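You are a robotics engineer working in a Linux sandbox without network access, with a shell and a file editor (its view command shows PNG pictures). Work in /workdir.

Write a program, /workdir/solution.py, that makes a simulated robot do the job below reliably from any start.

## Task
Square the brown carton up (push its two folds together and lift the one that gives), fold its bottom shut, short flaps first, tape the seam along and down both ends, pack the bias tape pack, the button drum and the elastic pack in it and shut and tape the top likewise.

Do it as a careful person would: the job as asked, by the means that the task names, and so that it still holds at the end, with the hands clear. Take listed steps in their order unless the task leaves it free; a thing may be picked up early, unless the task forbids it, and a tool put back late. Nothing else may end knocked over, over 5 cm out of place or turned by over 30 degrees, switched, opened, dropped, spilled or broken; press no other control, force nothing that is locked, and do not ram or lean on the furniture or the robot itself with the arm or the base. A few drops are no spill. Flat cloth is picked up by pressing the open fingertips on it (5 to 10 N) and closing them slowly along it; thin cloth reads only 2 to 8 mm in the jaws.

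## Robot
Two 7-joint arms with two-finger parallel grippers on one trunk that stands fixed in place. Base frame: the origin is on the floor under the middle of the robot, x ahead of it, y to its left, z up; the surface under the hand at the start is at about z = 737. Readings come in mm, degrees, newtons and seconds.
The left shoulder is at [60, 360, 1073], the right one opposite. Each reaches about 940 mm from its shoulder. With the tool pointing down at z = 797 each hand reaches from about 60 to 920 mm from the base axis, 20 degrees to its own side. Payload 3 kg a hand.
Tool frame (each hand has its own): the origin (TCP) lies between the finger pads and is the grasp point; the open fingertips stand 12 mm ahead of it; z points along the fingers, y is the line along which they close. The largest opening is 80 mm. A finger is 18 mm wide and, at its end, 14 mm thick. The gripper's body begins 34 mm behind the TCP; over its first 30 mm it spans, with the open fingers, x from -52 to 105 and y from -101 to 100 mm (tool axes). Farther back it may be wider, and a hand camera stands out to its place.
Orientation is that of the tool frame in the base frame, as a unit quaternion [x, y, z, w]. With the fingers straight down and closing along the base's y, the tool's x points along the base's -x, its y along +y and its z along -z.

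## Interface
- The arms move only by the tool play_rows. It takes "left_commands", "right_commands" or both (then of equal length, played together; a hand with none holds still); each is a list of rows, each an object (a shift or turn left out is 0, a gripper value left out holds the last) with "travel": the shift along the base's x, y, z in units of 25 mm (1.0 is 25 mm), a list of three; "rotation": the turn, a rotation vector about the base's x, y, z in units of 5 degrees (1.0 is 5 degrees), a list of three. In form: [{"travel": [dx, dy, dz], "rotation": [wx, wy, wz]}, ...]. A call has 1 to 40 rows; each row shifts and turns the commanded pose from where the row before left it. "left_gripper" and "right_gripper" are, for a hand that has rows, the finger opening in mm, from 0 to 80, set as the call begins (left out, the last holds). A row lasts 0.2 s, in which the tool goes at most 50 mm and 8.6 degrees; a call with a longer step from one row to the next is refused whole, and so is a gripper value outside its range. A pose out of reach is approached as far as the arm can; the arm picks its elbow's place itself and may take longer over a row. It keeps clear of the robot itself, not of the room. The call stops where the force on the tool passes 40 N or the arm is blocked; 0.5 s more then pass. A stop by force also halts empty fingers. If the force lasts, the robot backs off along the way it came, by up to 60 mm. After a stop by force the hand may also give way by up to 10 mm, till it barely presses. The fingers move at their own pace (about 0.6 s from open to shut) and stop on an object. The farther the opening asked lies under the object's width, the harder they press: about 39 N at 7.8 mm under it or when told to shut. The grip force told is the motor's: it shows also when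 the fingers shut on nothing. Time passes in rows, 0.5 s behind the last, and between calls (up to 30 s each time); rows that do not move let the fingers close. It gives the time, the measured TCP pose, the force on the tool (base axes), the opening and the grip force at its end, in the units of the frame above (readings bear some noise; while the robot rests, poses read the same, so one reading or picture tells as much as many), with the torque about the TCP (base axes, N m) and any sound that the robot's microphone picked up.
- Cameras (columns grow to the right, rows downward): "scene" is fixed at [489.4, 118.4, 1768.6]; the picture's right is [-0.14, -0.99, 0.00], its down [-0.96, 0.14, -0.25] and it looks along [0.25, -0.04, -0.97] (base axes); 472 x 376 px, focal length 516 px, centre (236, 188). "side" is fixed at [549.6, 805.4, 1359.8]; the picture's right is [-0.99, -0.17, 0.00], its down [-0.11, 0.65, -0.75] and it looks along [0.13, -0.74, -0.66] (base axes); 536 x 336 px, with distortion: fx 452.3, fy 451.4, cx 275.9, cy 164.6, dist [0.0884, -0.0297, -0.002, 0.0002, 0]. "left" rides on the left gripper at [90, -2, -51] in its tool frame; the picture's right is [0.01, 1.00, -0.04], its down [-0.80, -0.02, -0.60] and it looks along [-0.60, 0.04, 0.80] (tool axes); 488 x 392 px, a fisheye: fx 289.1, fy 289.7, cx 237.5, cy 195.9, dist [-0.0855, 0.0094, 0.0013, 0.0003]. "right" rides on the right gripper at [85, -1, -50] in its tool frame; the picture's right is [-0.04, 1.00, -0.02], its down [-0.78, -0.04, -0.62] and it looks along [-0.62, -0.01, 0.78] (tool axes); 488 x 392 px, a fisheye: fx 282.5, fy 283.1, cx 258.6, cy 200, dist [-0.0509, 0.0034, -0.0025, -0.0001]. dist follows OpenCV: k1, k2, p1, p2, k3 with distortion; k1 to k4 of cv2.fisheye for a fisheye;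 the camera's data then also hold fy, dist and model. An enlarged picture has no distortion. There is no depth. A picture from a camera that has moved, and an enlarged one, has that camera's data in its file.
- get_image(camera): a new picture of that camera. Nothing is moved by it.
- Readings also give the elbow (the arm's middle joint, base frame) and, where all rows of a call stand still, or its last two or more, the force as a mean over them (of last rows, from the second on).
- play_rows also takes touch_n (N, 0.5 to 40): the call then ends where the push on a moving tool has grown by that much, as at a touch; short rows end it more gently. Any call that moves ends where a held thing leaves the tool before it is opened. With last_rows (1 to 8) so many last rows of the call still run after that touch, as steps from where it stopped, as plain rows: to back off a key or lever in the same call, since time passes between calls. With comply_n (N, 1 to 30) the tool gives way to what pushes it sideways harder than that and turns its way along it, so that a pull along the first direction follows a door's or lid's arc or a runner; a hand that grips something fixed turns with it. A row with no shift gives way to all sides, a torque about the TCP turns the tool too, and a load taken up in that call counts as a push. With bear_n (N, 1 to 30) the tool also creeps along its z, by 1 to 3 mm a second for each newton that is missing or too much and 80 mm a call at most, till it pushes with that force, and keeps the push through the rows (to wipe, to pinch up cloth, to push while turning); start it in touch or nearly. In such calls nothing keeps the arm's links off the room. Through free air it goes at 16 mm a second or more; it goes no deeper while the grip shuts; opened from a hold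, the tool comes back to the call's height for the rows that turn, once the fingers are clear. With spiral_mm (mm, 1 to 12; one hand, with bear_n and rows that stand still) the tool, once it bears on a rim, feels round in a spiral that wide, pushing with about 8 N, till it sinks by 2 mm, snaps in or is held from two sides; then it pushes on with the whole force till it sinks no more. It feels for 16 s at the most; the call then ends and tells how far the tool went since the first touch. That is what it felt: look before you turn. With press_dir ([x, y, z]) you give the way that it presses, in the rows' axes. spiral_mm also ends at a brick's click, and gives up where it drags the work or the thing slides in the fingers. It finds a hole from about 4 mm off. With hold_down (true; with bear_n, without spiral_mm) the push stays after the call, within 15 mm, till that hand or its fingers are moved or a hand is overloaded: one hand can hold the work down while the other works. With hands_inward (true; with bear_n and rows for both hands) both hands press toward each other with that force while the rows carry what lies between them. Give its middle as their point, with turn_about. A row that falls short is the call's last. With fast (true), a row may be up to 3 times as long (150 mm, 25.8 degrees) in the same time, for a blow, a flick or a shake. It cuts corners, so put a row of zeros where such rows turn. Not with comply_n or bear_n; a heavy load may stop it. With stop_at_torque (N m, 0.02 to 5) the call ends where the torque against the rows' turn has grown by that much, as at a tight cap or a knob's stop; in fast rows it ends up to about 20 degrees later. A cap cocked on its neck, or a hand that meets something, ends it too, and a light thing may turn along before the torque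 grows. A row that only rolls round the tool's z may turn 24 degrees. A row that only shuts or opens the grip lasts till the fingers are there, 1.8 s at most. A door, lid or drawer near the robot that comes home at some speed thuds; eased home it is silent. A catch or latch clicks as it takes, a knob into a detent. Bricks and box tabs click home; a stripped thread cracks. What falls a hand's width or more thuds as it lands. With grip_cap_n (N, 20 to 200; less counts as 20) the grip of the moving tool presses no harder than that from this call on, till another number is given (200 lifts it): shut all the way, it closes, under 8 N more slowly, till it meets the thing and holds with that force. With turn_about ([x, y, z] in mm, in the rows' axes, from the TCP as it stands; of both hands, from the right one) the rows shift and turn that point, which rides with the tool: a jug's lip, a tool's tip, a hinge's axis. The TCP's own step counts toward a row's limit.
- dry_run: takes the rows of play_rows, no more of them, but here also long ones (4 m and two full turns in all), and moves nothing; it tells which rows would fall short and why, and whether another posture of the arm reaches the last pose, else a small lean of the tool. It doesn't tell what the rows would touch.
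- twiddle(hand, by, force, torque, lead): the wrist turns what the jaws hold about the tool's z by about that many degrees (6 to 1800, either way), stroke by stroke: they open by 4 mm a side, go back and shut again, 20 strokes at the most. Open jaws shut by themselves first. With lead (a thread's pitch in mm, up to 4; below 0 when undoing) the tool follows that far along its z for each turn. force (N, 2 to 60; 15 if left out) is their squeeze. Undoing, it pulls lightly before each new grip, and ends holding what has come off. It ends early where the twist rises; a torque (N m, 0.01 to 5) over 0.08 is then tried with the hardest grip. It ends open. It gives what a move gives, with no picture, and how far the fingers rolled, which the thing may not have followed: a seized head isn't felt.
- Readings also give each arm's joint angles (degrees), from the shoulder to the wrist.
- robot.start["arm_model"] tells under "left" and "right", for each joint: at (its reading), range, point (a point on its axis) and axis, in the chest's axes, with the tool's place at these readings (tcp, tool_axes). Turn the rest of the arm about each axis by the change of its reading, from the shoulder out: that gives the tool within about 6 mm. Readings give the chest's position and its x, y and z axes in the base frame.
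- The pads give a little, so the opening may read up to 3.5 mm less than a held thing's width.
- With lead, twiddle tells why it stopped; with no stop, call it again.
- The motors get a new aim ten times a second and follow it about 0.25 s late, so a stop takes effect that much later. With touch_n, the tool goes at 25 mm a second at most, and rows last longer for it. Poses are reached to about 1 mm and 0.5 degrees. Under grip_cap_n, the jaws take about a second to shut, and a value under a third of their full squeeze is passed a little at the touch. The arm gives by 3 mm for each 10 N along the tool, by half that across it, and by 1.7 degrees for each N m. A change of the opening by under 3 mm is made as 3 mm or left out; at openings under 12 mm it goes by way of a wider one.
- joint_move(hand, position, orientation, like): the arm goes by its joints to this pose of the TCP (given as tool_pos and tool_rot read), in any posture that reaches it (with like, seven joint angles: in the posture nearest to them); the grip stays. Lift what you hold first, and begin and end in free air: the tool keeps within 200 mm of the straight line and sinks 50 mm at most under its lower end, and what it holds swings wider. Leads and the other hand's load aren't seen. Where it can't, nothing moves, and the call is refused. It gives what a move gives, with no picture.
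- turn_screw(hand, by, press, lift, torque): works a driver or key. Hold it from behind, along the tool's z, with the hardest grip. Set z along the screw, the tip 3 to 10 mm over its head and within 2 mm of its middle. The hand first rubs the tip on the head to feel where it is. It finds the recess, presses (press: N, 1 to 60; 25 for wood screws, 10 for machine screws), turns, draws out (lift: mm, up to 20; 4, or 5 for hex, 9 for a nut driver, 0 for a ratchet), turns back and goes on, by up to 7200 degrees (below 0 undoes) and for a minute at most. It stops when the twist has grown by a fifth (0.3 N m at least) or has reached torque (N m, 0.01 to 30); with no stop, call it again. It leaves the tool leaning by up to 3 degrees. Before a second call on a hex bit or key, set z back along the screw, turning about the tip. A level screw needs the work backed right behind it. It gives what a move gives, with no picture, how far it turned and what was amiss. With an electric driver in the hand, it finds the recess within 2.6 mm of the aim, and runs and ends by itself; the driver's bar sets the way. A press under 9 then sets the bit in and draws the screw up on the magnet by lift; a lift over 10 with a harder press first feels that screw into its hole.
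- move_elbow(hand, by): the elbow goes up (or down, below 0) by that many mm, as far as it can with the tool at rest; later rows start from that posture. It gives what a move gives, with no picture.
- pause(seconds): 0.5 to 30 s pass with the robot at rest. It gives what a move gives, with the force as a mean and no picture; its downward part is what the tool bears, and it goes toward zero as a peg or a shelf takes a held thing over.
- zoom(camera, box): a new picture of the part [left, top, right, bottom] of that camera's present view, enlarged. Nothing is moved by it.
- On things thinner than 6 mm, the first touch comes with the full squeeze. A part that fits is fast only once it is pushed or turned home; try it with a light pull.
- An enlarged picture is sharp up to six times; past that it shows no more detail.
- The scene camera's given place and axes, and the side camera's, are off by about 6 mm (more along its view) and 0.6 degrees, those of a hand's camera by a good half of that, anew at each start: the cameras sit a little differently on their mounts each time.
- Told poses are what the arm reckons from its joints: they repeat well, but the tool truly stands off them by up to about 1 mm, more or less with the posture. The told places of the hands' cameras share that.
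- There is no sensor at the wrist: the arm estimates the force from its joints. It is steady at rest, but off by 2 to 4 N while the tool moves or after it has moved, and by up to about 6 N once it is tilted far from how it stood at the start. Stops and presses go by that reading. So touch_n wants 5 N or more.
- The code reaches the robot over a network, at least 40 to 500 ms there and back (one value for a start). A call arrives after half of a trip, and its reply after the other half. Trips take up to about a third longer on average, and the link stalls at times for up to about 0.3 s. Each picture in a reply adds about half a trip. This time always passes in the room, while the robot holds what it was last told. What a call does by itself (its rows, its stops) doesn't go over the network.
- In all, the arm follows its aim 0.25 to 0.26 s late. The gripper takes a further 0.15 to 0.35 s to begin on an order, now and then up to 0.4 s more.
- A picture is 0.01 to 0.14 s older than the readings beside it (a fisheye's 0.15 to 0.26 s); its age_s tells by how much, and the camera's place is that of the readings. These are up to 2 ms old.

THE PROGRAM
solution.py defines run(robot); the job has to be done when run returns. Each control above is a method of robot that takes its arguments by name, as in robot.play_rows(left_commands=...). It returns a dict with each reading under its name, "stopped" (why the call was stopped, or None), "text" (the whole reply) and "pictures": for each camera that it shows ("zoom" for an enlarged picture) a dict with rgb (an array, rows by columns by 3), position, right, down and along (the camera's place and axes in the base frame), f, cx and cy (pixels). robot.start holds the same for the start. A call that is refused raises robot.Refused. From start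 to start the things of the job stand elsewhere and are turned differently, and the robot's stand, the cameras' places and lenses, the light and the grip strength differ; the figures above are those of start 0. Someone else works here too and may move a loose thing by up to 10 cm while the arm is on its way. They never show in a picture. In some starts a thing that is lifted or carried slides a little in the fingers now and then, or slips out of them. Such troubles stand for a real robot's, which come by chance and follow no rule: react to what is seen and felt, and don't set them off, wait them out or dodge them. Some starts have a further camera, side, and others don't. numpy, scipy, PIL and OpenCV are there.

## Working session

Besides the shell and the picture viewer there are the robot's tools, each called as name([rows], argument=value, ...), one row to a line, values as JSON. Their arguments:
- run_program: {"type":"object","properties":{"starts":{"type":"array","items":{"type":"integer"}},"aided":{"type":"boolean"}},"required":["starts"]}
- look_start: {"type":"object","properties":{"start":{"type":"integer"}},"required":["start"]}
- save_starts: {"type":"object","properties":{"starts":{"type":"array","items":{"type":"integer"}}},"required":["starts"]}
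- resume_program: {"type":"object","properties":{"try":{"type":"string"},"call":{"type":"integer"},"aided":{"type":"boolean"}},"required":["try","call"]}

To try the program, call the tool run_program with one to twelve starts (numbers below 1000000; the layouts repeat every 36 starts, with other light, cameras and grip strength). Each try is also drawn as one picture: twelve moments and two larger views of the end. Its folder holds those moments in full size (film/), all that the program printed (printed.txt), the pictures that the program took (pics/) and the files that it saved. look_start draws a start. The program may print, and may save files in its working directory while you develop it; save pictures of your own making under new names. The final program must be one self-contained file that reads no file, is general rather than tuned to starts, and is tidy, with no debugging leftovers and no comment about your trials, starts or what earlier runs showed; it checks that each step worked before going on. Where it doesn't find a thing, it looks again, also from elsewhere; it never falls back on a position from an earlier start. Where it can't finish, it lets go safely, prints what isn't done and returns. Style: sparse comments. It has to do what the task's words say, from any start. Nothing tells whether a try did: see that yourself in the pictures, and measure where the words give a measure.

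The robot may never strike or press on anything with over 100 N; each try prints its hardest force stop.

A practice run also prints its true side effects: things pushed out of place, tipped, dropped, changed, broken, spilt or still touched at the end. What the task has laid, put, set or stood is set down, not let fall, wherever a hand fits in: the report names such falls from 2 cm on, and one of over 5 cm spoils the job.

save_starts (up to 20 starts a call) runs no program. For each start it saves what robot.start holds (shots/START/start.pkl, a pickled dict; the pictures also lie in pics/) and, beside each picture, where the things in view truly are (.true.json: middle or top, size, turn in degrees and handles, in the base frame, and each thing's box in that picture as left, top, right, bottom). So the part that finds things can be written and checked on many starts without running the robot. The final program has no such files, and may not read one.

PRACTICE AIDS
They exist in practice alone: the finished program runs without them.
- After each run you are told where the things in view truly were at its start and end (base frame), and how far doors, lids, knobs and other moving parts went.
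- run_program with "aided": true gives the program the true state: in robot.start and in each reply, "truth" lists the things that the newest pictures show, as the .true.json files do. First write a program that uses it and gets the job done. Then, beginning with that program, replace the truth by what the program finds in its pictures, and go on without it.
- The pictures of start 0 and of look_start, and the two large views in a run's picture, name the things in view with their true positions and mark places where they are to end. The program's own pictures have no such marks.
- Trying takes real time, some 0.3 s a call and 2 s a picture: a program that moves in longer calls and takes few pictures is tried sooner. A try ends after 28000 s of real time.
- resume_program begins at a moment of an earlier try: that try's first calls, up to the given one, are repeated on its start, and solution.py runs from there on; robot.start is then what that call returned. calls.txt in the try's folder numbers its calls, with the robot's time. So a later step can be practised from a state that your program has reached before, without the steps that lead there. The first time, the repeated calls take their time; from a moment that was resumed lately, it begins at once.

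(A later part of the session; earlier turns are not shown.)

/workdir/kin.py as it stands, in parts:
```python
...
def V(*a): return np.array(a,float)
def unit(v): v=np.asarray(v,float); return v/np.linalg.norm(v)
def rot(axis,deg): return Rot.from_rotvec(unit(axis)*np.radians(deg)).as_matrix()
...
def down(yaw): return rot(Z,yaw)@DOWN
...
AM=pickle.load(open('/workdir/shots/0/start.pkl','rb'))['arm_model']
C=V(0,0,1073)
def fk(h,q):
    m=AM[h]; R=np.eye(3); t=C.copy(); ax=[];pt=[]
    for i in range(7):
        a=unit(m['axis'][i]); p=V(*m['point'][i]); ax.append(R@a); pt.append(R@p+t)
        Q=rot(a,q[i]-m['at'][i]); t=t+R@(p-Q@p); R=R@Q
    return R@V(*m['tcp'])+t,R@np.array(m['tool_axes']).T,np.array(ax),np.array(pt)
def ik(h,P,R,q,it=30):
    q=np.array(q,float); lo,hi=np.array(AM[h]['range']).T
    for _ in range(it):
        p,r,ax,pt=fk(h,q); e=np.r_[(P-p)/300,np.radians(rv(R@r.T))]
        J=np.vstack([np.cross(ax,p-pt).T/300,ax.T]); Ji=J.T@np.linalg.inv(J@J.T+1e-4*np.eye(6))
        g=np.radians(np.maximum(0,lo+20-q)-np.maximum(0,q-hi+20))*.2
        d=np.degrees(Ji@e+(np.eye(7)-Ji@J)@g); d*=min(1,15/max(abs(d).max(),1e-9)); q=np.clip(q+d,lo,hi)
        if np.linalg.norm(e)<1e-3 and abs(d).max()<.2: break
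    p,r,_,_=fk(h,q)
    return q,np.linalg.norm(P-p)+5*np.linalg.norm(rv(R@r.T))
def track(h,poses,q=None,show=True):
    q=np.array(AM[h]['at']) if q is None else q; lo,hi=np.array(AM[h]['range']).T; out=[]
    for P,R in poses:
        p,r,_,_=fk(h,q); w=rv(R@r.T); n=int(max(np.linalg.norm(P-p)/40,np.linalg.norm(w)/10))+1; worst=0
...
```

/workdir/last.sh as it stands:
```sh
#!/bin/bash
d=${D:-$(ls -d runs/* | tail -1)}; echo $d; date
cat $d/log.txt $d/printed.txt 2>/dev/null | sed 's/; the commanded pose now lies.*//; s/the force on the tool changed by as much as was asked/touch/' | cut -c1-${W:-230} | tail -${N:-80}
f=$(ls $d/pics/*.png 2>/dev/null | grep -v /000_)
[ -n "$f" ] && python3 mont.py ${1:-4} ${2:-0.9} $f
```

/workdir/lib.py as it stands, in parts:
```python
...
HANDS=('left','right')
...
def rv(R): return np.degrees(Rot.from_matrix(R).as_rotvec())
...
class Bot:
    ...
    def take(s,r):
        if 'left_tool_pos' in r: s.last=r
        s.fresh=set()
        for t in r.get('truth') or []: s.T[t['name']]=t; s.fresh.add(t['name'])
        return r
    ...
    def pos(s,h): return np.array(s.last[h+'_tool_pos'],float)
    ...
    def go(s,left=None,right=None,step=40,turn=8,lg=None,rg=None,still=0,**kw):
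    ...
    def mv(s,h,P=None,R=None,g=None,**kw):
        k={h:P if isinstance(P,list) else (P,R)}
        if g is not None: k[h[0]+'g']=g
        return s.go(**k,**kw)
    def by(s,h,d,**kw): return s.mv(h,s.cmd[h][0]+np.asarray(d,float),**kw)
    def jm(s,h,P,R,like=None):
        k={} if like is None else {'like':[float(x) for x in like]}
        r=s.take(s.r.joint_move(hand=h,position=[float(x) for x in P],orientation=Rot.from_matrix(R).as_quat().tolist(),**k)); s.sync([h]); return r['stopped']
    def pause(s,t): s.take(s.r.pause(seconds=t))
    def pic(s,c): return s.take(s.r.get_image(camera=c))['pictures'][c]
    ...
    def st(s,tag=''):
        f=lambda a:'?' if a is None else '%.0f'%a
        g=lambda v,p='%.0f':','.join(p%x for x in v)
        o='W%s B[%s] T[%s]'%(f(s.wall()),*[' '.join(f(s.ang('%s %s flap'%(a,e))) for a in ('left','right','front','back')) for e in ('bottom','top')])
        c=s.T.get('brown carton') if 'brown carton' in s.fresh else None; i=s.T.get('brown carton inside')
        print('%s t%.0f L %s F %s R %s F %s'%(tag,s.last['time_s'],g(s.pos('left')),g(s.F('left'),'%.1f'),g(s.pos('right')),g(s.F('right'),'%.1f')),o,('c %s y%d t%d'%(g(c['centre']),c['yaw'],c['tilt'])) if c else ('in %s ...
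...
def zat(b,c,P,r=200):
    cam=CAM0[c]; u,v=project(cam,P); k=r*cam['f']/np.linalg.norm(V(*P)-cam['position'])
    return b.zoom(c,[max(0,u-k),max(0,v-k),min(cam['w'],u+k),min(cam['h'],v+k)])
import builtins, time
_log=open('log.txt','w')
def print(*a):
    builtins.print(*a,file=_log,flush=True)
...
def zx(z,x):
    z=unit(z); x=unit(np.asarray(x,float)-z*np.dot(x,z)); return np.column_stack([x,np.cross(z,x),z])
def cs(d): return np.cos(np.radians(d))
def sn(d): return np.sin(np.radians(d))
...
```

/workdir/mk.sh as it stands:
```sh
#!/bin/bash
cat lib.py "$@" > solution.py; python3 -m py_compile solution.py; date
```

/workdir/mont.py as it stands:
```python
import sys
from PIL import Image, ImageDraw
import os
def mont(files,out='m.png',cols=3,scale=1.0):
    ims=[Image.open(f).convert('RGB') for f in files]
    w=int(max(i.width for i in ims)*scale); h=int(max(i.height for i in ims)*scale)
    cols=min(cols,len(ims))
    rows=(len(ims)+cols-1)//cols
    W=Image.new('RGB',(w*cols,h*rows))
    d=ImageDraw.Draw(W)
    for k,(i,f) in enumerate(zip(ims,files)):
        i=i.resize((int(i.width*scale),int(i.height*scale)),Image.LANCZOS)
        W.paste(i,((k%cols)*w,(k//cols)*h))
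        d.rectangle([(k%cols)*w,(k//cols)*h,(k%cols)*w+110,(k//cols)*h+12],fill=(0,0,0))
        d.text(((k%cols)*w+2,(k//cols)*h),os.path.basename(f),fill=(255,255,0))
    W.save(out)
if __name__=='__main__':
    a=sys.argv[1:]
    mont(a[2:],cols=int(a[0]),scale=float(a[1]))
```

View /workdir/m.png

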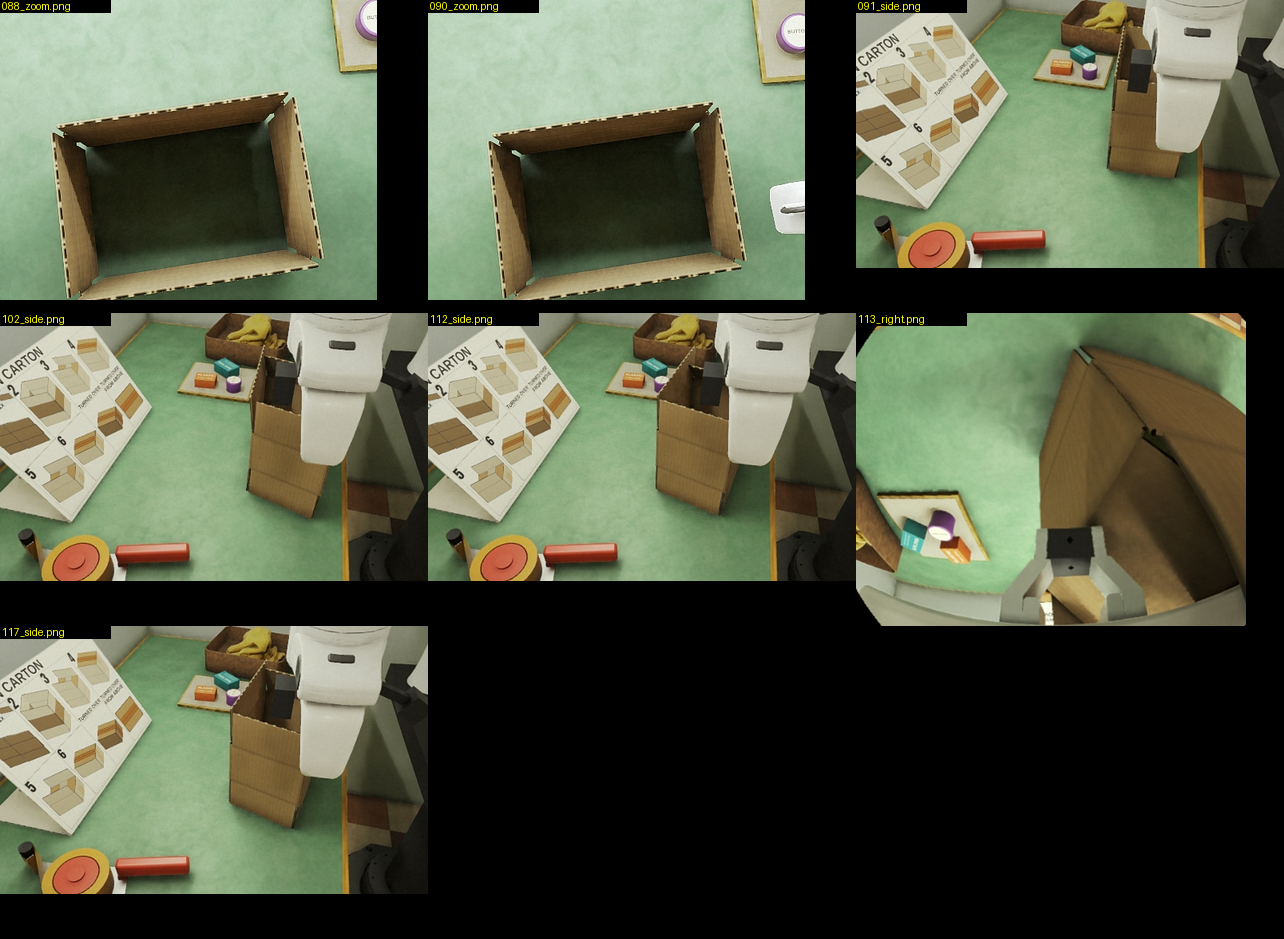

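```bash
cd /workdir && cat > k2.py <<'EOF'
from kin import *
print(AM['left']['range'])
ROLLER=V(-183,-32.5,4)
def gunR(phi,gz):
    gz=unit(gz); f=np.cross(Z,gz); p=np.radians(phi)
    gx=f*np.cos(p)-Z*np.sin(p); gy=np.cross(gz,gx)
    return np.column_stack([-gx,gy,-gz])
def gp(P,phi,gz):
    R=gunR(phi,gz); return (P-R@ROLLER,R)
for az in (0,30,60,90,120,150,180):
  gz=rot(Z,az)@X; t=-np.cross(Z,gz)
  for c in (V(400,120,0),V(500,120,0),V(600,120,0),V(400,0,0),V(500,0,0),V(600,0,0)):
    o=[]
    for top in (916,840):
      C0=c+Z*top
      ps=[(V(600,400,1000),down(0)),gp(C0-t*160+Z*30,90,gz),gp(C0-t*126-Z*55,95,gz),gp(C0-t*126+Z*12,90,gz),gp(C0+Z*12,65,gz),gp(C0+t*126+Z*12,40,gz),gp(C0+t*126-Z*60,30,gz),gp(C0+t*126-Z*60,65,gz)]
      q,out=track('left',ps,show=False); out=np.array(out); o.append('err %s mar %s'%(out[1:,0].round().astype(int),out[1:,1].round().astype(int)))
    print(az,c[:2],*o)
EOF
python3 k2.py
```

```text
[[-164.0, 164.0], [-99.0, 99.0], [-164.0, 164.0], [6.0, 174.0], [-164.0, 164.0], [-33.0, 179.0], [-209.0, 119.0]]
0 [400. 120.] err [0 0 0 0 0 0 0] mar [30 41 33 37 13  7 43] err [0 0 0 0 0 0 0] mar [40 49 42 44 19  8 46]
0 [500. 120.] err [  0   0   0   0  98 126  11] mar [19 29 21 22  3  1  9] err [  0   0   0   0  78 123  19] mar [28 36 29 29  0  0  6]
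0 [600. 120.] err [ 70  46  50  73 238 251 123] mar [ 0 17  6  0  0  0  7] err [ 56  47  46  67 173 201 156] mar [15 21 18 11  0  0  6]
0 [400.   0.] err [  0   0   0   0  88 131   0] mar [33 43 36 42  5  2 20] err [  0   0   0   0  64 110   0] mar [41 50 44 47  5  3 17]
0 [500.   0.] err [  0   0   0  20 189 226 101] mar [22 30 24 22  1  0  8] err [  0   0   0  19 159 201 118] mar [29 36 31 27  1  0  7]
0 [600.   0.] err [ 93  57  57 118 288 315 189] mar [14 19 16  7  0  0  6] err [ 70  60  58 114 246 281 216] mar [11 12 13  9  0  0  5]
30 [400. 120.] err [0 0 0 0 0 0 0] mar [41 39 42 52 10  3 47] err [0 0 0 0 0 0 0] mar [38 40 41 59 16  6 51]
30 [500. 120.] err [  0   0   0   0  97 134 101] mar [40 49 43 44  0  0  0] err [  0   0   0   0  75 124  21] mar [48 56 50 51  0  0  0]
30 [600. 120.] err [  0   0   0   0 209 259  90] mar [34 42 36 23  0  0  6] err [  0   0   0   0 178 234 111] mar [40 47 42 30  0  0  5]
30 [400.   0.] err [ 0  0  0  0 41 84  0] mar [39 39 42 44  0  0 36] err [  0   0   0   0  23 153   0] mar [37 40 41 51  0  0 11]
30 [500.   0.] err [  0   0   0   0 150 211  28] mar [49 57 51 36  2  0  7] err [  0   0   0   0 134 195  44] mar [55 60 58 42  0  0  5]
30 [600.   0.] err [  0   0   0  30 252 303 152] mar [44 50 46 19  1  0  6] err [  0   0   0  31 235 289 165] mar [49 55 51 24  1  0  6]
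60 [400. 120.] err [0 0 0 0 0 0 0] mar [10 10 13 44 15 10 50] err [0 0 0 0 0 0 0] mar [ 8 12 12 44 21 14 56]
60 [500. 120.] err [ 0  0  0  0  0 51  0] mar [26 27 30 46  1  0 40] err [  0   0   0   0   0  92 374] mar [25 29 30 53  6  0  0]
60 [600. 120.] err [  0   0   0   0 141 189  19] mar [44 46 49 37  0  0 18] err [  0   0   0   0 122 182  20] mar [43 47 48 43  0  0  5]
60 [400.   0.] err [0 0 0 0 0 0 0] mar [ 8 10 13 48 10  3 45] err [0 0 0 0 0 0 0] mar [ 7 12 13 49 16  7 51]
60 [500.   0.] err [  0   0   0   0  70 121 355] mar [25 27 30 42  0  0  0] err [  0   0   0   0  51 110 226] mar [24 29 30 49  0  0  0]
60 [600.   0.] err [  0   0   0   0 173 246  50] mar [43 45 48 33  0  0  8] err [  0   0   0   0 152 231  64] mar [42 47 48 39  0  0  5]
90 [400. 120.] err [277 398 344  18   0   0   0] mar [ 0  0  0 24 23 19 47] err [378 520 489  74   0   0   0] mar [ 0  0  0 24 28 23 48]
90 [500. 120.] err [5 0 0 0 0 0 0] mar [ 0  2  5 42 15  9 49] err [20  0  0  0  0  0  0] mar [ 0  6  5 42 20 13 55]
90 [600. 120.] err [ 0  0  0  0  2 65  0] mar [17 20 22 44  0  0 39] err [ 0  0  0  0  0 70  0] mar [16 22 22 52  4  5 44]
90 [400.   0.] err [35 46  0  0  0  0  0] mar [ 0  0  1 30 22 19 51] err [74 26 11  0  0  0  0] mar [ 0  0  0 29 29 24 53]
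90 [500.   0.] err [0 0 0 0 0 0 0] mar [ 9 10 13 47 14  7 49] err [0 0 0 0 0 0 0] mar [ 8 13 13 47 19 11 55]
90 [600.   0.] err [ 0  0  0  0 27 98  0] mar [24 26 28 44  0  5 38] err [ 0  0  0  0 14 91  0] mar [23 28 28 51  0  3 43]
120 [400. 120.] err [ 86 215  56  39   0   0   0] mar [ 0  0  0  7 32 32 25] err [202 187 124   0   0   0   0] mar [ 0  0  0 11 38 41 29]
120 [500. 120.] err [0 0 0 0 0 0 0] mar [ 6  3  7 25 27 23 43] err [0 0 0 0 0 0 0] mar [ 0  3  4 24 33 28 44]
120 [600. 120.] err [0 0 0 0 0 0 0] mar [18 17 20 43 20 15 51] err [0 0 0 0 0 0 0] mar [14 16 18 42 26 20 49]
120 [400.   0.] err [111 156  51  14   0   0   0] mar [ 0  0  0 10 30 21 28] err [224 224 183   0   0   0   0] mar [ 0  0  0 15 36 33 29]
120 [500.   0.] err [70 85 40  0  0  0  0] mar [ 0  0  0 26 32 29 38] err [103  83  63   0   0   0   0] mar [ 0  0  0 24 38 33 35]
120 [600.   0.] err [0 0 0 0 0 0 0] mar [ 2  2  7 34 23 19 43] err [4 0 0 0 0 0 0] mar [ 0  2  4 31 30 24 42]
150 [400. 120.] err [72 19  3 46  0  0  0] mar [ 2  0  1  0  8 14  1] err [448 542 283  28   0   0   0] mar [ 0  0  0  0 15 10 13]
150 [500. 120.] err [240  77  17  53   0   0   0] mar [ 0  0  0  0 21 18 12] err [348 358 321  27   0   0   0] mar [ 0  0  0  0 24 20 14]
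150 [600. 120.] err [237 238 206   0   0   0   0] mar [ 0  0  0  3 28 28 19] err [254 233 221   0   0   0   0] mar [ 0  0  0  1 28 32 19]
150 [400.   0.] err [92  0  0 51 56  0 88] mar [6 0 5 0 0 7 0] err [524 264  36  40   9   0   0] mar [ 0  0  0  0  7 17  9]
150 [500.   0.] err [398 407 128 148  45   0   4] mar [ 0  0  0  0  0 16  0] err [417 196  57  64   2   0   0] mar [ 0  0  0  0  7 16  8]
150 [600.   0.] err [324 311 284 136  12   0   0] mar [ 0  0  0  0  3 18  4] err [325 148  69  63   0   0   0] mar [ 0  0  0  0 11 14 10]
180 [400. 120.] err [140   0   0  42 263 578 165] mar [5 7 9 0 0 0 0] err [809 922 174 106 157   0 127] mar [0 0 0 0 0 3 0]
180 [500. 120.] err [633 687 651 129 100   0  51] mar [0 0 0 0 0 8 0] err [662 189  38  14   7   0   0] mar [ 0  0  0  0  3 14  6]
180 [600. 120.] err [551 210 105 130 103   0  74] mar [0 0 0 0 0 3 0] err [538  49  63  48  22   0   0] mar [ 0  0  0  0  0 15  0]
180 [400.   0.] err [187  90  67  47 179 360 142] mar [0 0 0 0 0 0 0] err [696  46  36   8 202  28  40] mar [0 0 0 0 0 0 0]
180 [500.   0.] err [640  61  67  87  73   0  20] mar [0 0 0 0 0 6 0] err [572  58  58  22   0   0   0] mar [ 0  0  0  0  3 11  5]
180 [600.   0.] err [578  78  88 113  97  12  52] mar [0 0 0 0 0 0 0] err [483  71  76  53  23   0   8] mar [0 0 0 0 0 9 0]
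```

```bash
cd /workdir && cat >> lib.py <<'EOF'
def finger_pts(w=0):
    return np.array([[sx*9,sy*(w/2+y),z] for sx in (-1,1) for sy in (-1,1) for y,z in ((13.5,12),)])
def touch_at(P,n,R,w=0):
    pts=finger_pts(w)@R.T; d=pts@n; k=np.exp(-(d-d.min())/1.); q=k@pts/k.sum()
    return P-q+n*(q@n-d.min())
EOF
cat > exp/e10.py <<'EOF'
def run(robot):
    b=Bot(robot); c=V(501,121,910); u=-Y; v=X
    def sp(s,a,r,al,off=0):
        inn=-s*u; R=zx(-Z*cs(al)+inn*sn(al),-v)
        d=Z*cs(a)+inn*sn(a); n=-inn*cs(a)+Z*sn(a)
        return touch_at(c+s*u*112-v*28+d*r+n*(2+off),n,R),R
    def both(*ps,**k): return b.go(left=[sp(-1,*p) for p in ps],right=[sp(1,*p) for p in ps],**k)
    both((0,100,35,100),lg=0,rg=0); both((0,60,35,5),step=20); b.pic('scene'); b.st('near')
    for a in (15,30,50,70,90):
        both((a,np.interp(a,[0,90],[60,40]),35),step=8); b.st(a)
    b.pic('side'); b.pic('left')
    both((60,45,35,3),(30,50,35,5),step=12); b.st('rel'); b.pic('left'); b.st('rel')
    both((60,45,35),(90,40,35),(110,38,35),step=8); b.st(110)
    both((90,40,35),(60,45,35,3),(30,50,35,5),step=12); b.st('rel')
    b.mv('left',*sp(-1,0,130,35,60))
    b.mv('right',[sp(1,*p) for p in ((60,45,35),(90,40,30),(110,38,25),(122,35,22))],step=8); b.pic('right'); b.st(122)
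    b.mv('right',*sp(1,135,33,22),step=5); b.st(135)
    b.mv('right',[sp(1,*p) for p in ((90,40,30),(60,45,35,3),(30,50,35,5))],step=12); b.st('rel'); b.pause(5); b.st('5s')
    b.mv('right',*sp(1,0,130,35,60)); zat(b,'scene',c,160); b.st('end'); b.pic('right')
EOF
./mk.sh exp/e10.py
```

```text
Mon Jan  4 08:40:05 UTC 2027
```

resume_program(try="012_start0", call=67, aided=true)

```text
start 0: the program ran to its end; ended at 123 s after 23 calls; force stops 0; side effects: none; picture: runs/014_start0/film.png
truly, at the start (base frame, mm): brown carton middle [676.0, 270.0, 739.0], turned -92.0 degrees; bias tape pack middle [707.0, -217.0, 765.0], turned -46.0 degrees; brown carton inside top [631.0, 272.0, 816.0], turned -92.0 degrees; button drum middle [677.0, -121.0, 766.0], turned -99.0 degrees; elastic pack middle [766.0, -140.0, 764.0], turned 176.0 degrees; brown carton left bottom flap middle [592.0, 309.0, 745.0], turned to 0.0 degrees (shut 90.0, open 0.0); brown carton front bottom flap middle [587.0, 274.0, 739.0], turned to 0.0 degrees (shut 90.0, open 0.0); brown carton left wall middle [677.0, 305.0, 745.0], turned to 2.0 degrees (shut 90.0, open 0.0); brown carton back bottom flap middle [581.0, 124.0, 748.0], turned to 0.0 degrees (shut 90.0, open 0.0); brown carton right bottom flap middle [583.0, 89.0, 741.0], turned to -0.0 degrees (shut 90.0, open 0.0); brown carton back wall middle [669.0, 120.0, 748.0], turned to 178.0 degrees (shut 90.0, open 0.0); brown carton left top flap middle [762.0, 301.0, 745.0], turned to 0.0 degrees (shut 90.0, open 0.0); brown carton front top flap middle [765.0, 266.0, 739.0], turned to 0.0 degrees (shut 90.0, open 0.0); order board middle [725.0, -175.0, 743.0], turned -99.0 degrees; brown carton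 right wall middle [668.0, 85.0, 741.0], turned to 2.0 degrees (shut 90.0, open 0.0); small yellow t-shirt middle [645.0, -415.0, 790.0], its own corners (two of the hem, then the upper outer ends) [[634.0, -493.0, 760.0], [640.0, -421.0, 760.0], [752.0, -387.0, 760.0], [559.0, -453.0, 760.0]], the middle of its top edge [685.0, -337.0, 764.0], 20% lying open
truly, at the end (base frame, mm): brown carton middle [433.0, 132.0, 864.0], turned -96.0 degrees; bias tape pack middle [712.0, -230.0, 765.0], turned -41.0 degrees; brown carton inside top [509.0, 123.0, 908.0], turned -96.0 degrees; button drum middle [674.0, -138.0, 766.0], turned -94.0 degrees; elastic pack middle [764.0, -150.0, 764.0], turned -179.0 degrees; brown carton left bottom flap middle [517.0, 200.0, 933.0], turned to 54.4 degrees (shut 90.0, open 0.0); brown carton right bottom flap middle [502.0, 43.0, 926.0], turned to 66.2 degrees (shut 90.0, open 0.0); brown carton right wall middle [497.0, 9.0, 864.0], turned to 87.3 degrees (shut 90.0, open 0.0); brown carton left wall middle [521.0, 231.0, 864.0], turned to 87.3 degrees (shut 90.0, open 0.0); brown carton front bottom flap middle [434.0, 132.0, 952.0], turned to 0.7 degrees (shut 90.0, open 0.0); brown carton back bottom flap middle [585.0, 108.0, 952.0], turned to -0.6 degrees (shut 90.0, open 0.0); brown carton right top flap middle [497.0, 9.0, 779.0], turned to 0.0 degrees (shut 90.0, open 0.0); brown carton back wall middle [585.0, 108.0, 864.0], turned to 92.7 degrees (shut 90.0, open 0.0); brown carton left top flap middle [521.0, 231.0, 779.0], turned to 0.0 degrees (shut 90.0, open 0.0); brown carton front top flap middle [434.0, 132.0, 775.0], turned to 0.8 degrees (shut 90.0, open 0.0); brown carton back top flap middle [585.0, 108.0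, 775.0], turned to 0.7 degrees (shut 90.0, open 0.0)
truly, parts that move: brown carton left bottom flap turns from 90 (shut) to 0 (open) degrees: 0 at the start, 0 to 108.5 on the way, 54.4 at the end; brown carton front bottom flap turns from 90 (shut) to 0 (open) degrees: 0 at the start, 0 to 0.9 on the way, 0.7 at the end; brown carton left wall turns from 90 (shut) to 0 (open) degrees: 2 at the start, 2 to 89.7 on the way, 87.3 at the end; brown carton back bottom flap turns from 90 (shut) to 0 (open) degrees: 0 at the start, -0.6 to 0 on the way, -0.6 at the end; brown carton right bottom flap turns from 90 (shut) to 0 (open) degrees: -0 at the start, -0 to 129.4 on the way, 66.2 at the end; brown carton back wall turns from 90 (shut) to 0 (open) degrees: 178 at the start, 90.3 to 178 on the way, 92.7 at the end; brown carton left top flap turns from 90 (shut) to 0 (open) degrees: 0 at the start, 0 to 0 on the way, 0 at the end; brown carton front top flap turns from 90 (shut) to 0 (open) degrees: 0 at the start, -0.1 to 0.9 on the way, 0.8 at the end
```

```bash
cd /workdir && ./last.sh 4 0.8
```

```text
runs/014_start0
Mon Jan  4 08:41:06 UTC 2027
near t96 L 473,258,972 F 0.6,-0.1,2.3 R 473,-16,971 F 3.4,0.2,-1.3 W90 B[0 -0 0 0] T[0 0 0 0] c 424,121,864 y-90 t90
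15 t97 L 473,240,968 F 2.0,4.0,7.1 R 474,3,968 F 3.1,-3.4,1.6 W90 B[13 13 0 0] T[0 0 -0 0] c 425,121,864 y-90 t90
30 t98 L 473,227,961 F 1.6,2.9,9.9 R 474,15,962 F 2.0,-2.7,6.7 W90 B[28 28 0 0] T[0 0 -0 0] c 425,121,864 y-90 t90
50 t99 L 473,213,948 F 1.9,0.6,9.2 R 474,28,949 F 4.0,-0.9,5.1 W90 B[48 47 0 0] T[0 0 -0 0] c 424,121,864 y-90 t90
70 t100 L 473,190,945 F 2.2,7.0,5.4 R 475,52,945 F 1.8,-6.3,0.8 W89 B[69 68 0 0] T[0 0 0 0] c 425,121,864 y-89 t90
90 t101 L 473,187,931 F 1.4,-4.3,8.7 R 474,54,932 F 4.3,4.3,3.4 W89 B[88 87 0 0] T[0 0 0 0] c 424,121,864 y-89 t90
rel t104 L 472,232,958 F 1.2,-2.4,2.4 R 474,10,958 F 3.1,1.7,-1.3 W89 B[44 43 0 0] T[0 0 0 0] c 424,121,864 y-89 t90
rel t104 L 472,232,958 F 1.2,-2.4,2.4 R 474,10,958 F 3.1,1.7,-1.3 W89 B[44 43 0 0] T[0 0 0 0] c 424,121,864 y-89 t90
110 t106 L 472,190,917 F 2.7,-5.3,5.8 R 473,52,917 F 4.5,5.4,0.6 W89 B[108 108 0 0] T[0 0 1 0] c 424,121,864 y-89 t90
rel t109 L 472,232,958 F 1.0,-2.4,1.2 R 474,9,958 F 2.3,1.8,-0.7 W88 B[54 54 0 0] T[0 0 1 0] c 424,121,864 y-89 t90
122 t112 L 472,314,1041 F 0.6,-1.7,1.6 R 474,48,911 F 3.5,0.1,4.2 W88 B[54 119 1 -1] T[0 0 1 1] c 434,128,864 y-96 t90
135 t114 L 472,314,1041 F 0.6,-1.6,1.7 R 474,43,906 F 2.5,1.5,3.7 W88 B[54 129 1 -1] T[0 0 1 1] c 434,126,865 y-96 t90
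rel t116 L 473,314,1041 F 0.6,-1.4,1.7 R 474,9,958 F 3.7,0.1,-1.2 W87 B[54 66 1 -1] T[0 0 1 1] c 433,132,864 y-96 t90
5s t122 L 473,314,1041 F 0.7,-1.3,1.5 R 474,10,958 F 3.8,0.1,-1.3 W87 B[54 66 1 -1] T[0 0 1 1] c 433,132,864 y-96 t90
end t123 L 473,314,1041 F 1.9,1.0,2.7 R 474,-71,1041 F 2.6,0.7,-3.0 W87 B[54 66 1 -1] T[0 0 1 1] c 433,132,864 y-96 t90
```

View /workdir/m.png

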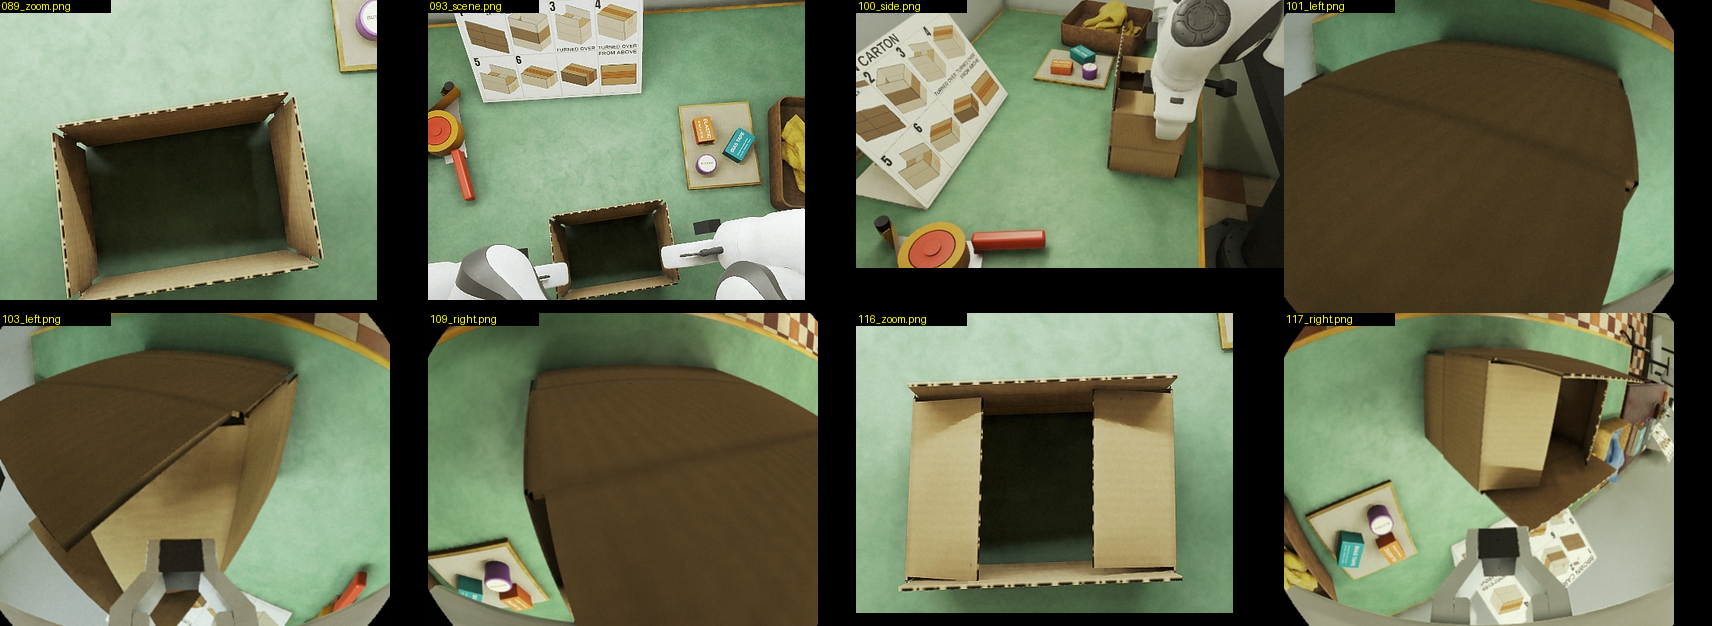

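```bash
cd /workdir && cat > exp/e11.py <<'EOF'
def run(robot):
    b=Bot(robot); c=V(501,121,910); u=-Y; v=X
    def B(a,bb,w): return c+u*a+v*bb+Z*w
    RL=zx(u,Z); RR=zx(-Z,-v)
    def short(s,a,r,R,off=0):
        inn=-s*u; d=Z*cs(a)+inn*sn(a); n=-inn*cs(a)+Z*sn(a)
        return touch_at(B(s*112,-38,0)+d*r+n*(2+off),n,R),R
    def long(s,a,r,R,at,off=0,w=0):
        inn=-s*v; d=Z*cs(a)+inn*sn(a); n=-inn*cs(a)+Z*sn(a)
        return touch_at(B(at,s*77,4)+d*r+n*(2+off),n,R,w),R
    b.go(left=short(-1,0,110,RL,60),right=short(1,0,110,RR,60),lg=0,rg=0)
    b.go(left=short(-1,0,62,RL,8),right=short(1,0,56,RR,12),step=20); b.pic('side'); b.st('near')
    for a in (15,30,45,60,75,90):
        b.go(left=short(-1,a,min(56,40/sn(a)),RL),right=short(1,a,56,RR),step=8); b.st(a)
    b.go(left=short(-1,90,31,RL,-4),right=(B(45,-38,18),RR),step=8); b.st('press')
    b.mv('right',B(45,-38,20),g=80,still=4); b.st('open')
    b.mv('right',[(B(0,-38,22),RR),(B(0,-38,12),RR)],step=8); b.st('both'); b.pic('side'); b.pic('left')
    b.mv('left',[(B(-95,-38,25),RL),(B(-170,-38,40),RL)],step=15); b.st('left off')
    RF=zx(-Z*cs(65)-v*sn(65),Z)
    b.mv('left',[(B(-230,60,110),zx(-Z,-v)),(B(-200,170,100),RF),long(1,0,66,RF,-40,60)])
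    b.mv('left',*long(1,0,66,RF,-40,8),step=15); b.st('far'); b.pic('side'); b.pic('left')
    for a in (15,30,45,60,75,90):
        b.mv('left',*long(1,a,np.interp(a,[0,90],[64,48]),RF,-40),step=8); b.st(a)
    b.by('left',-4*Z,step=4); b.st('press'); b.pic('side'); b.pic('left')
    b.mv('right',B(0,-30,125),step=20); b.st('right up')
    RH=zx(-Z*cs(25)-u*sn(25),u)
    b.mv('right',[(B(80,-130,125),RH),long(-1,0,58,RH,75,12,20)],g=20); b.st('near')
    for a in (15,30,45,60,75,87):
        b.mv('right',*long(-1,a,58,RH,75,0,20),step=8); b.st(a)
    P=touch_at(B(75,0,6),Z,RH)
    b.mv('right',[(P+4*Z,RH),(P-6*Z,RH)],step=8); b.st('hold')
    b.by('left',Z*30+v*30,step=15); b.by('left',Z*100+v*30-u*150); b.st('free'); b.pic('side'); b.pic('right'); zat(b,'scene',c,160); b.st('free')
    print(b.T['red tape gun'])
EOF
./mk.sh exp/e11.py
```

```text
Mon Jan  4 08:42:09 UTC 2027
```

resume_program(try="012_start0", call=67, aided=true)

```text
start 0: the program crashed; ended at 115 s after 16 calls; force stops 0; side effects: post carton left bottom is still touched; post carton right bottom is still touched; picture: runs/015_start0/film.png
truly, at the start (base frame, mm): brown carton middle [676.0, 270.0, 739.0], turned -92.0 degrees; bias tape pack middle [707.0, -217.0, 765.0], turned -46.0 degrees; brown carton inside top [631.0, 272.0, 816.0], turned -92.0 degrees; button drum middle [677.0, -121.0, 766.0], turned -99.0 degrees; elastic pack middle [766.0, -140.0, 764.0], turned 176.0 degrees; brown carton left bottom flap middle [592.0, 309.0, 745.0], turned to 0.0 degrees (shut 90.0, open 0.0); brown carton front bottom flap middle [587.0, 274.0, 739.0], turned to 0.0 degrees (shut 90.0, open 0.0); brown carton left wall middle [677.0, 305.0, 745.0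], turned to 2.0 degrees (shut 90.0, open 0.0); brown carton back bottom flap middle [581.0, 124.0, 748.0], turned to 0.0 degrees (shut 90.0, open 0.0); brown carton right bottom flap middle [583.0, 89.0, 741.0], turned to -0.0 degrees (shut 90.0, open 0.0); brown carton back wall middle [669.0, 120.0, 748.0], turned to 178.0 degrees (shut 90.0, open 0.0); brown carton left top flap middle [762.0, 301.0, 745.0], turned to 0.0 degrees (shut 90.0, open 0.0); brown carton front top flap middle [765.0, 266.0, 739.0], turned to 0.0 degrees (shut 90.0, open 0.0); order board middle [725.0, -175.0, 743.0], turned -99.0 degrees; brown carton right wall middle [668.0, 85.0, 741.0], turned to 2.0 degrees (shut 90.0, open 0.0); small yellow t-shirt middle [645.0, -415.0, 790.0], its own corners (two of the hem, then the upper outer ends) [[634.0, -493.0, 760.0], [640.0, -421.0, 760.0], [752.0, -387.0, 760.0], [559.0, -453.0, 760.0]], the middle of its top edge [685.0, -337.0, 764.0], 20% lying open
truly, at the end (base frame, mm): brown carton middle [425.0, 126.0, 864.0], turned -90.0 degrees; bias tape pack middle [712.0, -230.0, 765.0], turned -41.0 degrees; brown carton inside top [501.0, 126.0, 908.0], turned -90.0 degrees; button drum middle [674.0, -138.0, 766.0], turned -94.0 degrees; elastic pack middle [764.0, -150.0, 764.0], turned -179.0 degrees; brown carton front bottom flap middle [425.0, 126.0, 952.0], turned to 0.0 degrees (shut 90.0, open 0.0); brown carton right bottom flap middle [502.0, 51.0, 910.0], turned to 90.1 degrees (shut 90.0, open 0.0); brown carton left bottom flap middle [501.0, 198.0, 910.0], turned to 90.2 degrees (shut 90.0, open 0.0); brown carton back bottom flap middle [578.0, 123.0, 952.0], turned to 0.0 degrees (shut 90.0, open 0.0); brown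 carton back wall middle [578.0, 123.0, 864.0], turned to 91.1 degrees (shut 90.0, open 0.0); brown carton right wall middle [501.0, 13.0, 864.0], turned to 88.9 degrees (shut 90.0, open 0.0); brown carton left wall middle [502.0, 237.0, 864.0], turned to 88.9 degrees (shut 90.0, open 0.0); brown carton front top flap middle [425.0, 126.0, 775.0], turned to 0.0 degrees (shut 90.0, open 0.0); brown carton right top flap middle [501.0, 13.0, 779.0], turned to 0.1 degrees (shut 90.0, open 0.0); brown carton back top flap middle [577.0, 123.0, 775.0], turned to 1.3 degrees (shut 90.0, open 0.0); brown carton left top flap middle [502.0, 237.0, 779.0], turned to -0.0 degrees (shut 90.0, open 0.0)
truly, parts that move: brown carton left bottom flap turns from 90 (shut) to 0 (open) degrees: 0 at the start, 0 to 91.6 on the way, 90.2 at the end; brown carton front bottom flap turns from 90 (shut) to 0 (open) degrees: 0 at the start, 0 to 0 on the way, 0 at the end; brown carton left wall turns from 90 (shut) to 0 (open) degrees: 2 at the start, 2 to 89.7 on the way, 88.9 at the end; brown carton back bottom flap turns from 90 (shut) to 0 (open) degrees: 0 at the start, 0 to 0 on the way, 0 at the end; brown carton right bottom flap turns from 90 (shut) to 0 (open) degrees: -0 at the start, -0 to 94.8 on the way, 90.1 at the end; brown carton back wall turns from 90 (shut) to 0 (open) degrees: 178 at the start, 90.3 to 178 on the way, 91.1 at the end; brown carton left top flap turns from 90 (shut) to 0 (open) degrees: 0 at the start, 0 to 0 on the way, -0 at the end; brown carton front top flap turns from 90 (shut) to 0 (open) degrees: 0 at the start, 0 to 0.4 on the way, 0 at the end
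Traceback (most recent call last):
  File "solution.py", line 154, in run
    b.mv('left',[(B(-230,60,110),zx(-Z,-v)),(B(-200,170,100),RF),long(1,0,66,RF,-40,60)])
    ~~~~^^^^^^^^^^^^^^^^^^^^^^^^^^^^^^^^^^^^^^^^^^^^^^^^^^^^^^^^^^^^^^^^^^^^^^^^^^^^^^^^^
  File "solution.py", line 70, in mv
    return s.go(**k,**kw)
           ~~~~^^^^^^^^^^
  File "solution.py", line 62, in go
    s.sync(paths); print('q',s.q('left'),s.q('right')); raise RuntimeError('reach')
                                                        ^^^^^^^^^^^^^^^^^^^^^^^^^^^
RuntimeError: reach
```

```bash
cd /workdir && ./last.sh 4 0.8
```

```text
runs/015_start0
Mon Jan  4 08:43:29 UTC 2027
near t96 L 464,256,971 F 4.4,-1.0,2.5 R 464,-18,979 F 1.6,-0.1,-0.5 W90 B[0 -0 0 0] T[0 0 0 0] c 424,121,864 y-90 t90
15 t97 L 465,235,972 F 4.3,4.9,1.0 R 464,6,977 F 2.2,-4.3,-1.0 W89 B[11 13 0 0] T[0 0 0 0] c 424,121,864 y-90 t90
30 t98 L 464,221,968 F 5.7,4.6,3.5 R 464,19,972 F 1.3,-7.1,1.5 W89 B[25 30 0 0] T[0 0 0 0] c 424,118,864 y-90 t90
45 t99 L 464,209,960 F 4.1,5.3,3.5 R 464,32,964 F 1.6,-7.1,0.4 W89 B[41 45 0 0] T[0 0 0 1] c 424,119,864 y-90 t90
60 t100 L 464,207,945 F 5.4,1.9,7.2 R 464,41,953 F 1.6,-6.7,0.3 W89 B[57 59 0 0] T[0 0 0 1] c 424,119,864 y-90 t90
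75 t101 L 464,206,933 F 4.6,0.6,7.7 R 464,48,940 F 0.5,-4.5,1.9 W89 B[72 74 0 0] T[0 0 0 1] c 424,119,864 y-90 t90
90 t102 L 464,205,923 F 3.7,1.0,11.7 R 464,64,926 F 1.5,-3.8,2.1 W89 B[87 89 0 0] T[0 0 0 1] c 424,119,864 y-90 t90
press t103 L 464,213,922 F 2.1,-3.4,21.5 R 463,74,930 F 2.8,-4.9,3.8 W89 B[90 92 0 0] T[0 0 0 0] c 423,125,868 y-90 t90
open t105 L 464,210,922 F 2.0,-7.2,21.8 R 463,77,932 F 2.0,1.3,4.4 W89 B[88 78 0 0] T[0 0 0 0] c 424,121,865 y-90 t90
both t107 L 465,214,922 F 4.5,-1.9,21.9 R 463,120,925 F 0.8,-3.2,3.7 W89 B[92 95 0 0] T[0 0 0 1] c 424,124,867 y-90 t90
left off t109 L 464,291,950 F 4.3,-0.9,2.0 R 463,121,924 F 0.9,-0.4,3.2 W89 B[90 90 0 0] T[-0 0 0 1] c 424,126,864 y-90 t90
   >> left hand out of reach, approached as far as the arm can: row 23 (row 23: joint 1 at its end (1 is at the shoulder); short by 8.0 mm and 5.0 degrees)
q [-163.6  -67.6  132.4   30.9   35.3  143.1   -9.8] [ 41.9  23.7   8.8 109.   -4.9  47.6  53. ]
Traceback (most recent call last):
  File "solution.py", line 154, in run
    b.mv('left',[(B(-230,60,110),zx(-Z,-v)),(B(-200,170,100),RF),long(1,0,66,RF,-40,60)])
    ~~~~^^^^^^^^^^^^^^^^^^^^^^^^^^^^^^^^^^^^^^^^^^^^^^^^^^^^^^^^^^^^^^^^^^^^^^^^^^^^^^^^^
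  File "solution.py", line 70, in mv
    return s.go(**k,**kw)
           ~~~~^^^^^^^^^^
  File "solution.py", line 62, in go
    s.sync(paths); print('q',s.q('left'),s.q('right')); raise RuntimeError('reach')
                                                        ^^^^^^^^^^^^^^^^^^^^^^^^^^^
RuntimeError: reach
```

View /workdir/m.png

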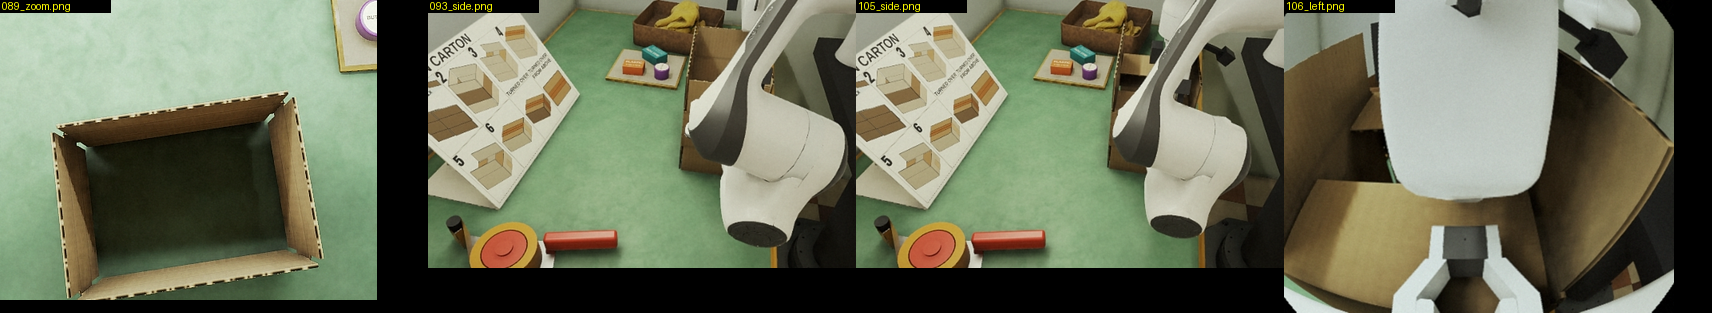

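```bash
cd /workdir && tail -5 runs/015_start0/calls.txt | cut -c1-200; python3 - <<'EOF'
from kin import *
for h in AM: 
    if h in ('left','right'):
        for k,v in AM[h].items(): print(h,k,v)
    else: print(h,AM[h])
EOF
```

```text
79 107.0 s play_rows
80 107.0 s get_image
81 107.2 s get_image
82 109.4 s play_rows
83 115.2 s play_rows
left at [2.69, -12.72, 4.46, 138.64, 1.22, 53.98, 6.29]
left range [[-164.0, 164.0], [-99.0, 99.0], [-164.0, 164.0], [6.0, 174.0], [-164.0, 164.0], [-33.0, 179.0], [-209.0, 119.0]]
left point [[60.0, 360.0, 0.0], [60.0, 360.0, 0.0], [-9.5, 363.3, 308.2], [70.3, 353.1, 326.4], [427.2, 311.8, 167.7], [427.2, 311.8, 167.7], [514.8, 302.0, 60.8]]
left axis [[0.0, 0.0, -1.0], [0.0469, 0.9989, 0.0], [0.22, -0.0103, -0.9755], [0.1225, 0.9923, 0.0171], [-0.8046, 0.0892, 0.5871], [0.1101, 0.9939, -0.0002], [-0.0012, 0.0003, 1.0]]
left slides [False, False, False, False, False, False, False]
left tcp [514.9, 302.0, -39.2]
left tool_axes [[-1.0, 0.0006, -0.0012], [0.0006, 1.0, -0.0003], [0.0012, -0.0003, -1.0]]
right at [18.96, -7.65, 5.73, 126.81, 0.86, 60.84, 24.19]
right range [[-164.0, 164.0], [-99.0, 99.0], [-164.0, 164.0], [6.0, 174.0], [-164.0, 164.0], [-33.0, 179.0], [-209.0, 119.0]]
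right point [[60.0, -360.0, 0.0], [60.0, -360.0, 0.0], [20.2, -373.7, 313.2], [94.5, -339.4, 324.1], [436.4, -184.3, 208.8], [436.4, -184.3, 208.8], [516.6, -148.3, 101.8]]
right axis [[0.0, 0.0, 1.0], [-0.3249, 0.9457, 0.0], [-0.1259, -0.0432, 0.9911], [-0.4168, 0.9089, -0.0133], [0.7962, 0.358, -0.4878], [-0.4102, 0.912, -0.0002], [-0.0004, -0.0004, -1.0]]
right slides [False, False, False, False, False, False, False]
right tcp [516.6, -148.3, 1.8]
right tool_axes [[-1.0, -0.0004, 0.0004], [-0.0004, 1.0, -0.0004], [-0.0004, -0.0004, -1.0]]
```

```bash
cd /workdir && python3 - <<'EOF'
s=open('lib.py').read()
s=s.replace("        if 'left_tool_pos' in r: s.last=r\n","        if 'left_tool_pos' in r:\n            s.last=r; builtins.print('%.1f'%r['time_s'],*[str(x) for h in HANDS for x in (s.pos(h).round(),s.q(h).round())],file=_ql,flush=True)\n")
s=s.replace("_log=open('log.txt','w')","_log=open('log.txt','w'); _ql=open('q.txt','w')")
s+='''
AM=%r
def fk(h,q):
    m=AM[h]; R=np.eye(3); t=V(0,0,1073); ax=[];pt=[]
    for i in range(7):
        a=unit(m['axis'][i]); p=V(*m['point'][i]); ax.append(R@a); pt.append(R@p+t)
        Q=rot(a,q[i]-m['at'][i]); t=t+R@(p-Q@p); R=R@Q
    return R@V(*m['tcp'])+t,R@np.array(m['tool_axes']).T,np.array(ax),np.array(pt)
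def ik(h,P,R,q=None,it=80):
    q=V(10,20,0,110,0,60,-30) if q is None else np.array(q,float); lo,hi=np.array(AM[h]['range']).T
    for _ in range(it):
        p,r,ax,pt=fk(h,q); e=np.r_[(P-p)/300,np.radians(rv(R@r.T))]
        J=np.vstack([np.cross(ax,p-pt).T/300,ax.T]); Ji=J.T@np.linalg.inv(J@J.T+1e-4*np.eye(6))
        g=np.radians(np.maximum(0,lo+20-q)-np.maximum(0,q-hi+20))*.2; g[2]-=np.radians(q[2])*.3
        d=np.degrees(Ji@e+(np.eye(7)-Ji@J)@g); d*=min(1,15/max(abs(d).max(),1e-9)); q=np.clip(q+d,lo,hi)
    return q
def jmv(b,h,P,R): 
    q=ik(h,P,R); r=b.jm(h,P,R,like=q); print('jm',q,b.q(h),r); return r
'''%{h:__import__('kin').AM[h] for h in ('left','right')}
open('lib.py','w').write(s)
e=open('exp/e11.py').read().split('\n')
i=[k for k,l in enumerate(e) if 'b.go(left=short(-1,0,110' in l][0]; j=[k for k,l in enumerate(e) if 'RF=zx' in l][0]
e=e[:i]+e[j:]
t='\n'.join(e).replace("c=V(501,121,910)","c=V(501,125,910)").replace("b.mv('left',[(B(-230,60,110),zx(-Z,-v)),(B(-200,170,100),RF),long(1,0,66,RF,-40,60)])","b.mv('left',B(-230,0,130)); jmv(b,'left',B(-230,170,130),RF); b.mv('left',*long(1,0,66,RF,-40,60))")
open('exp/e12.py','w').write(t)
EOF
./mk.sh exp/e12.py
```

```text
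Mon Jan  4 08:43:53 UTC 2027
```

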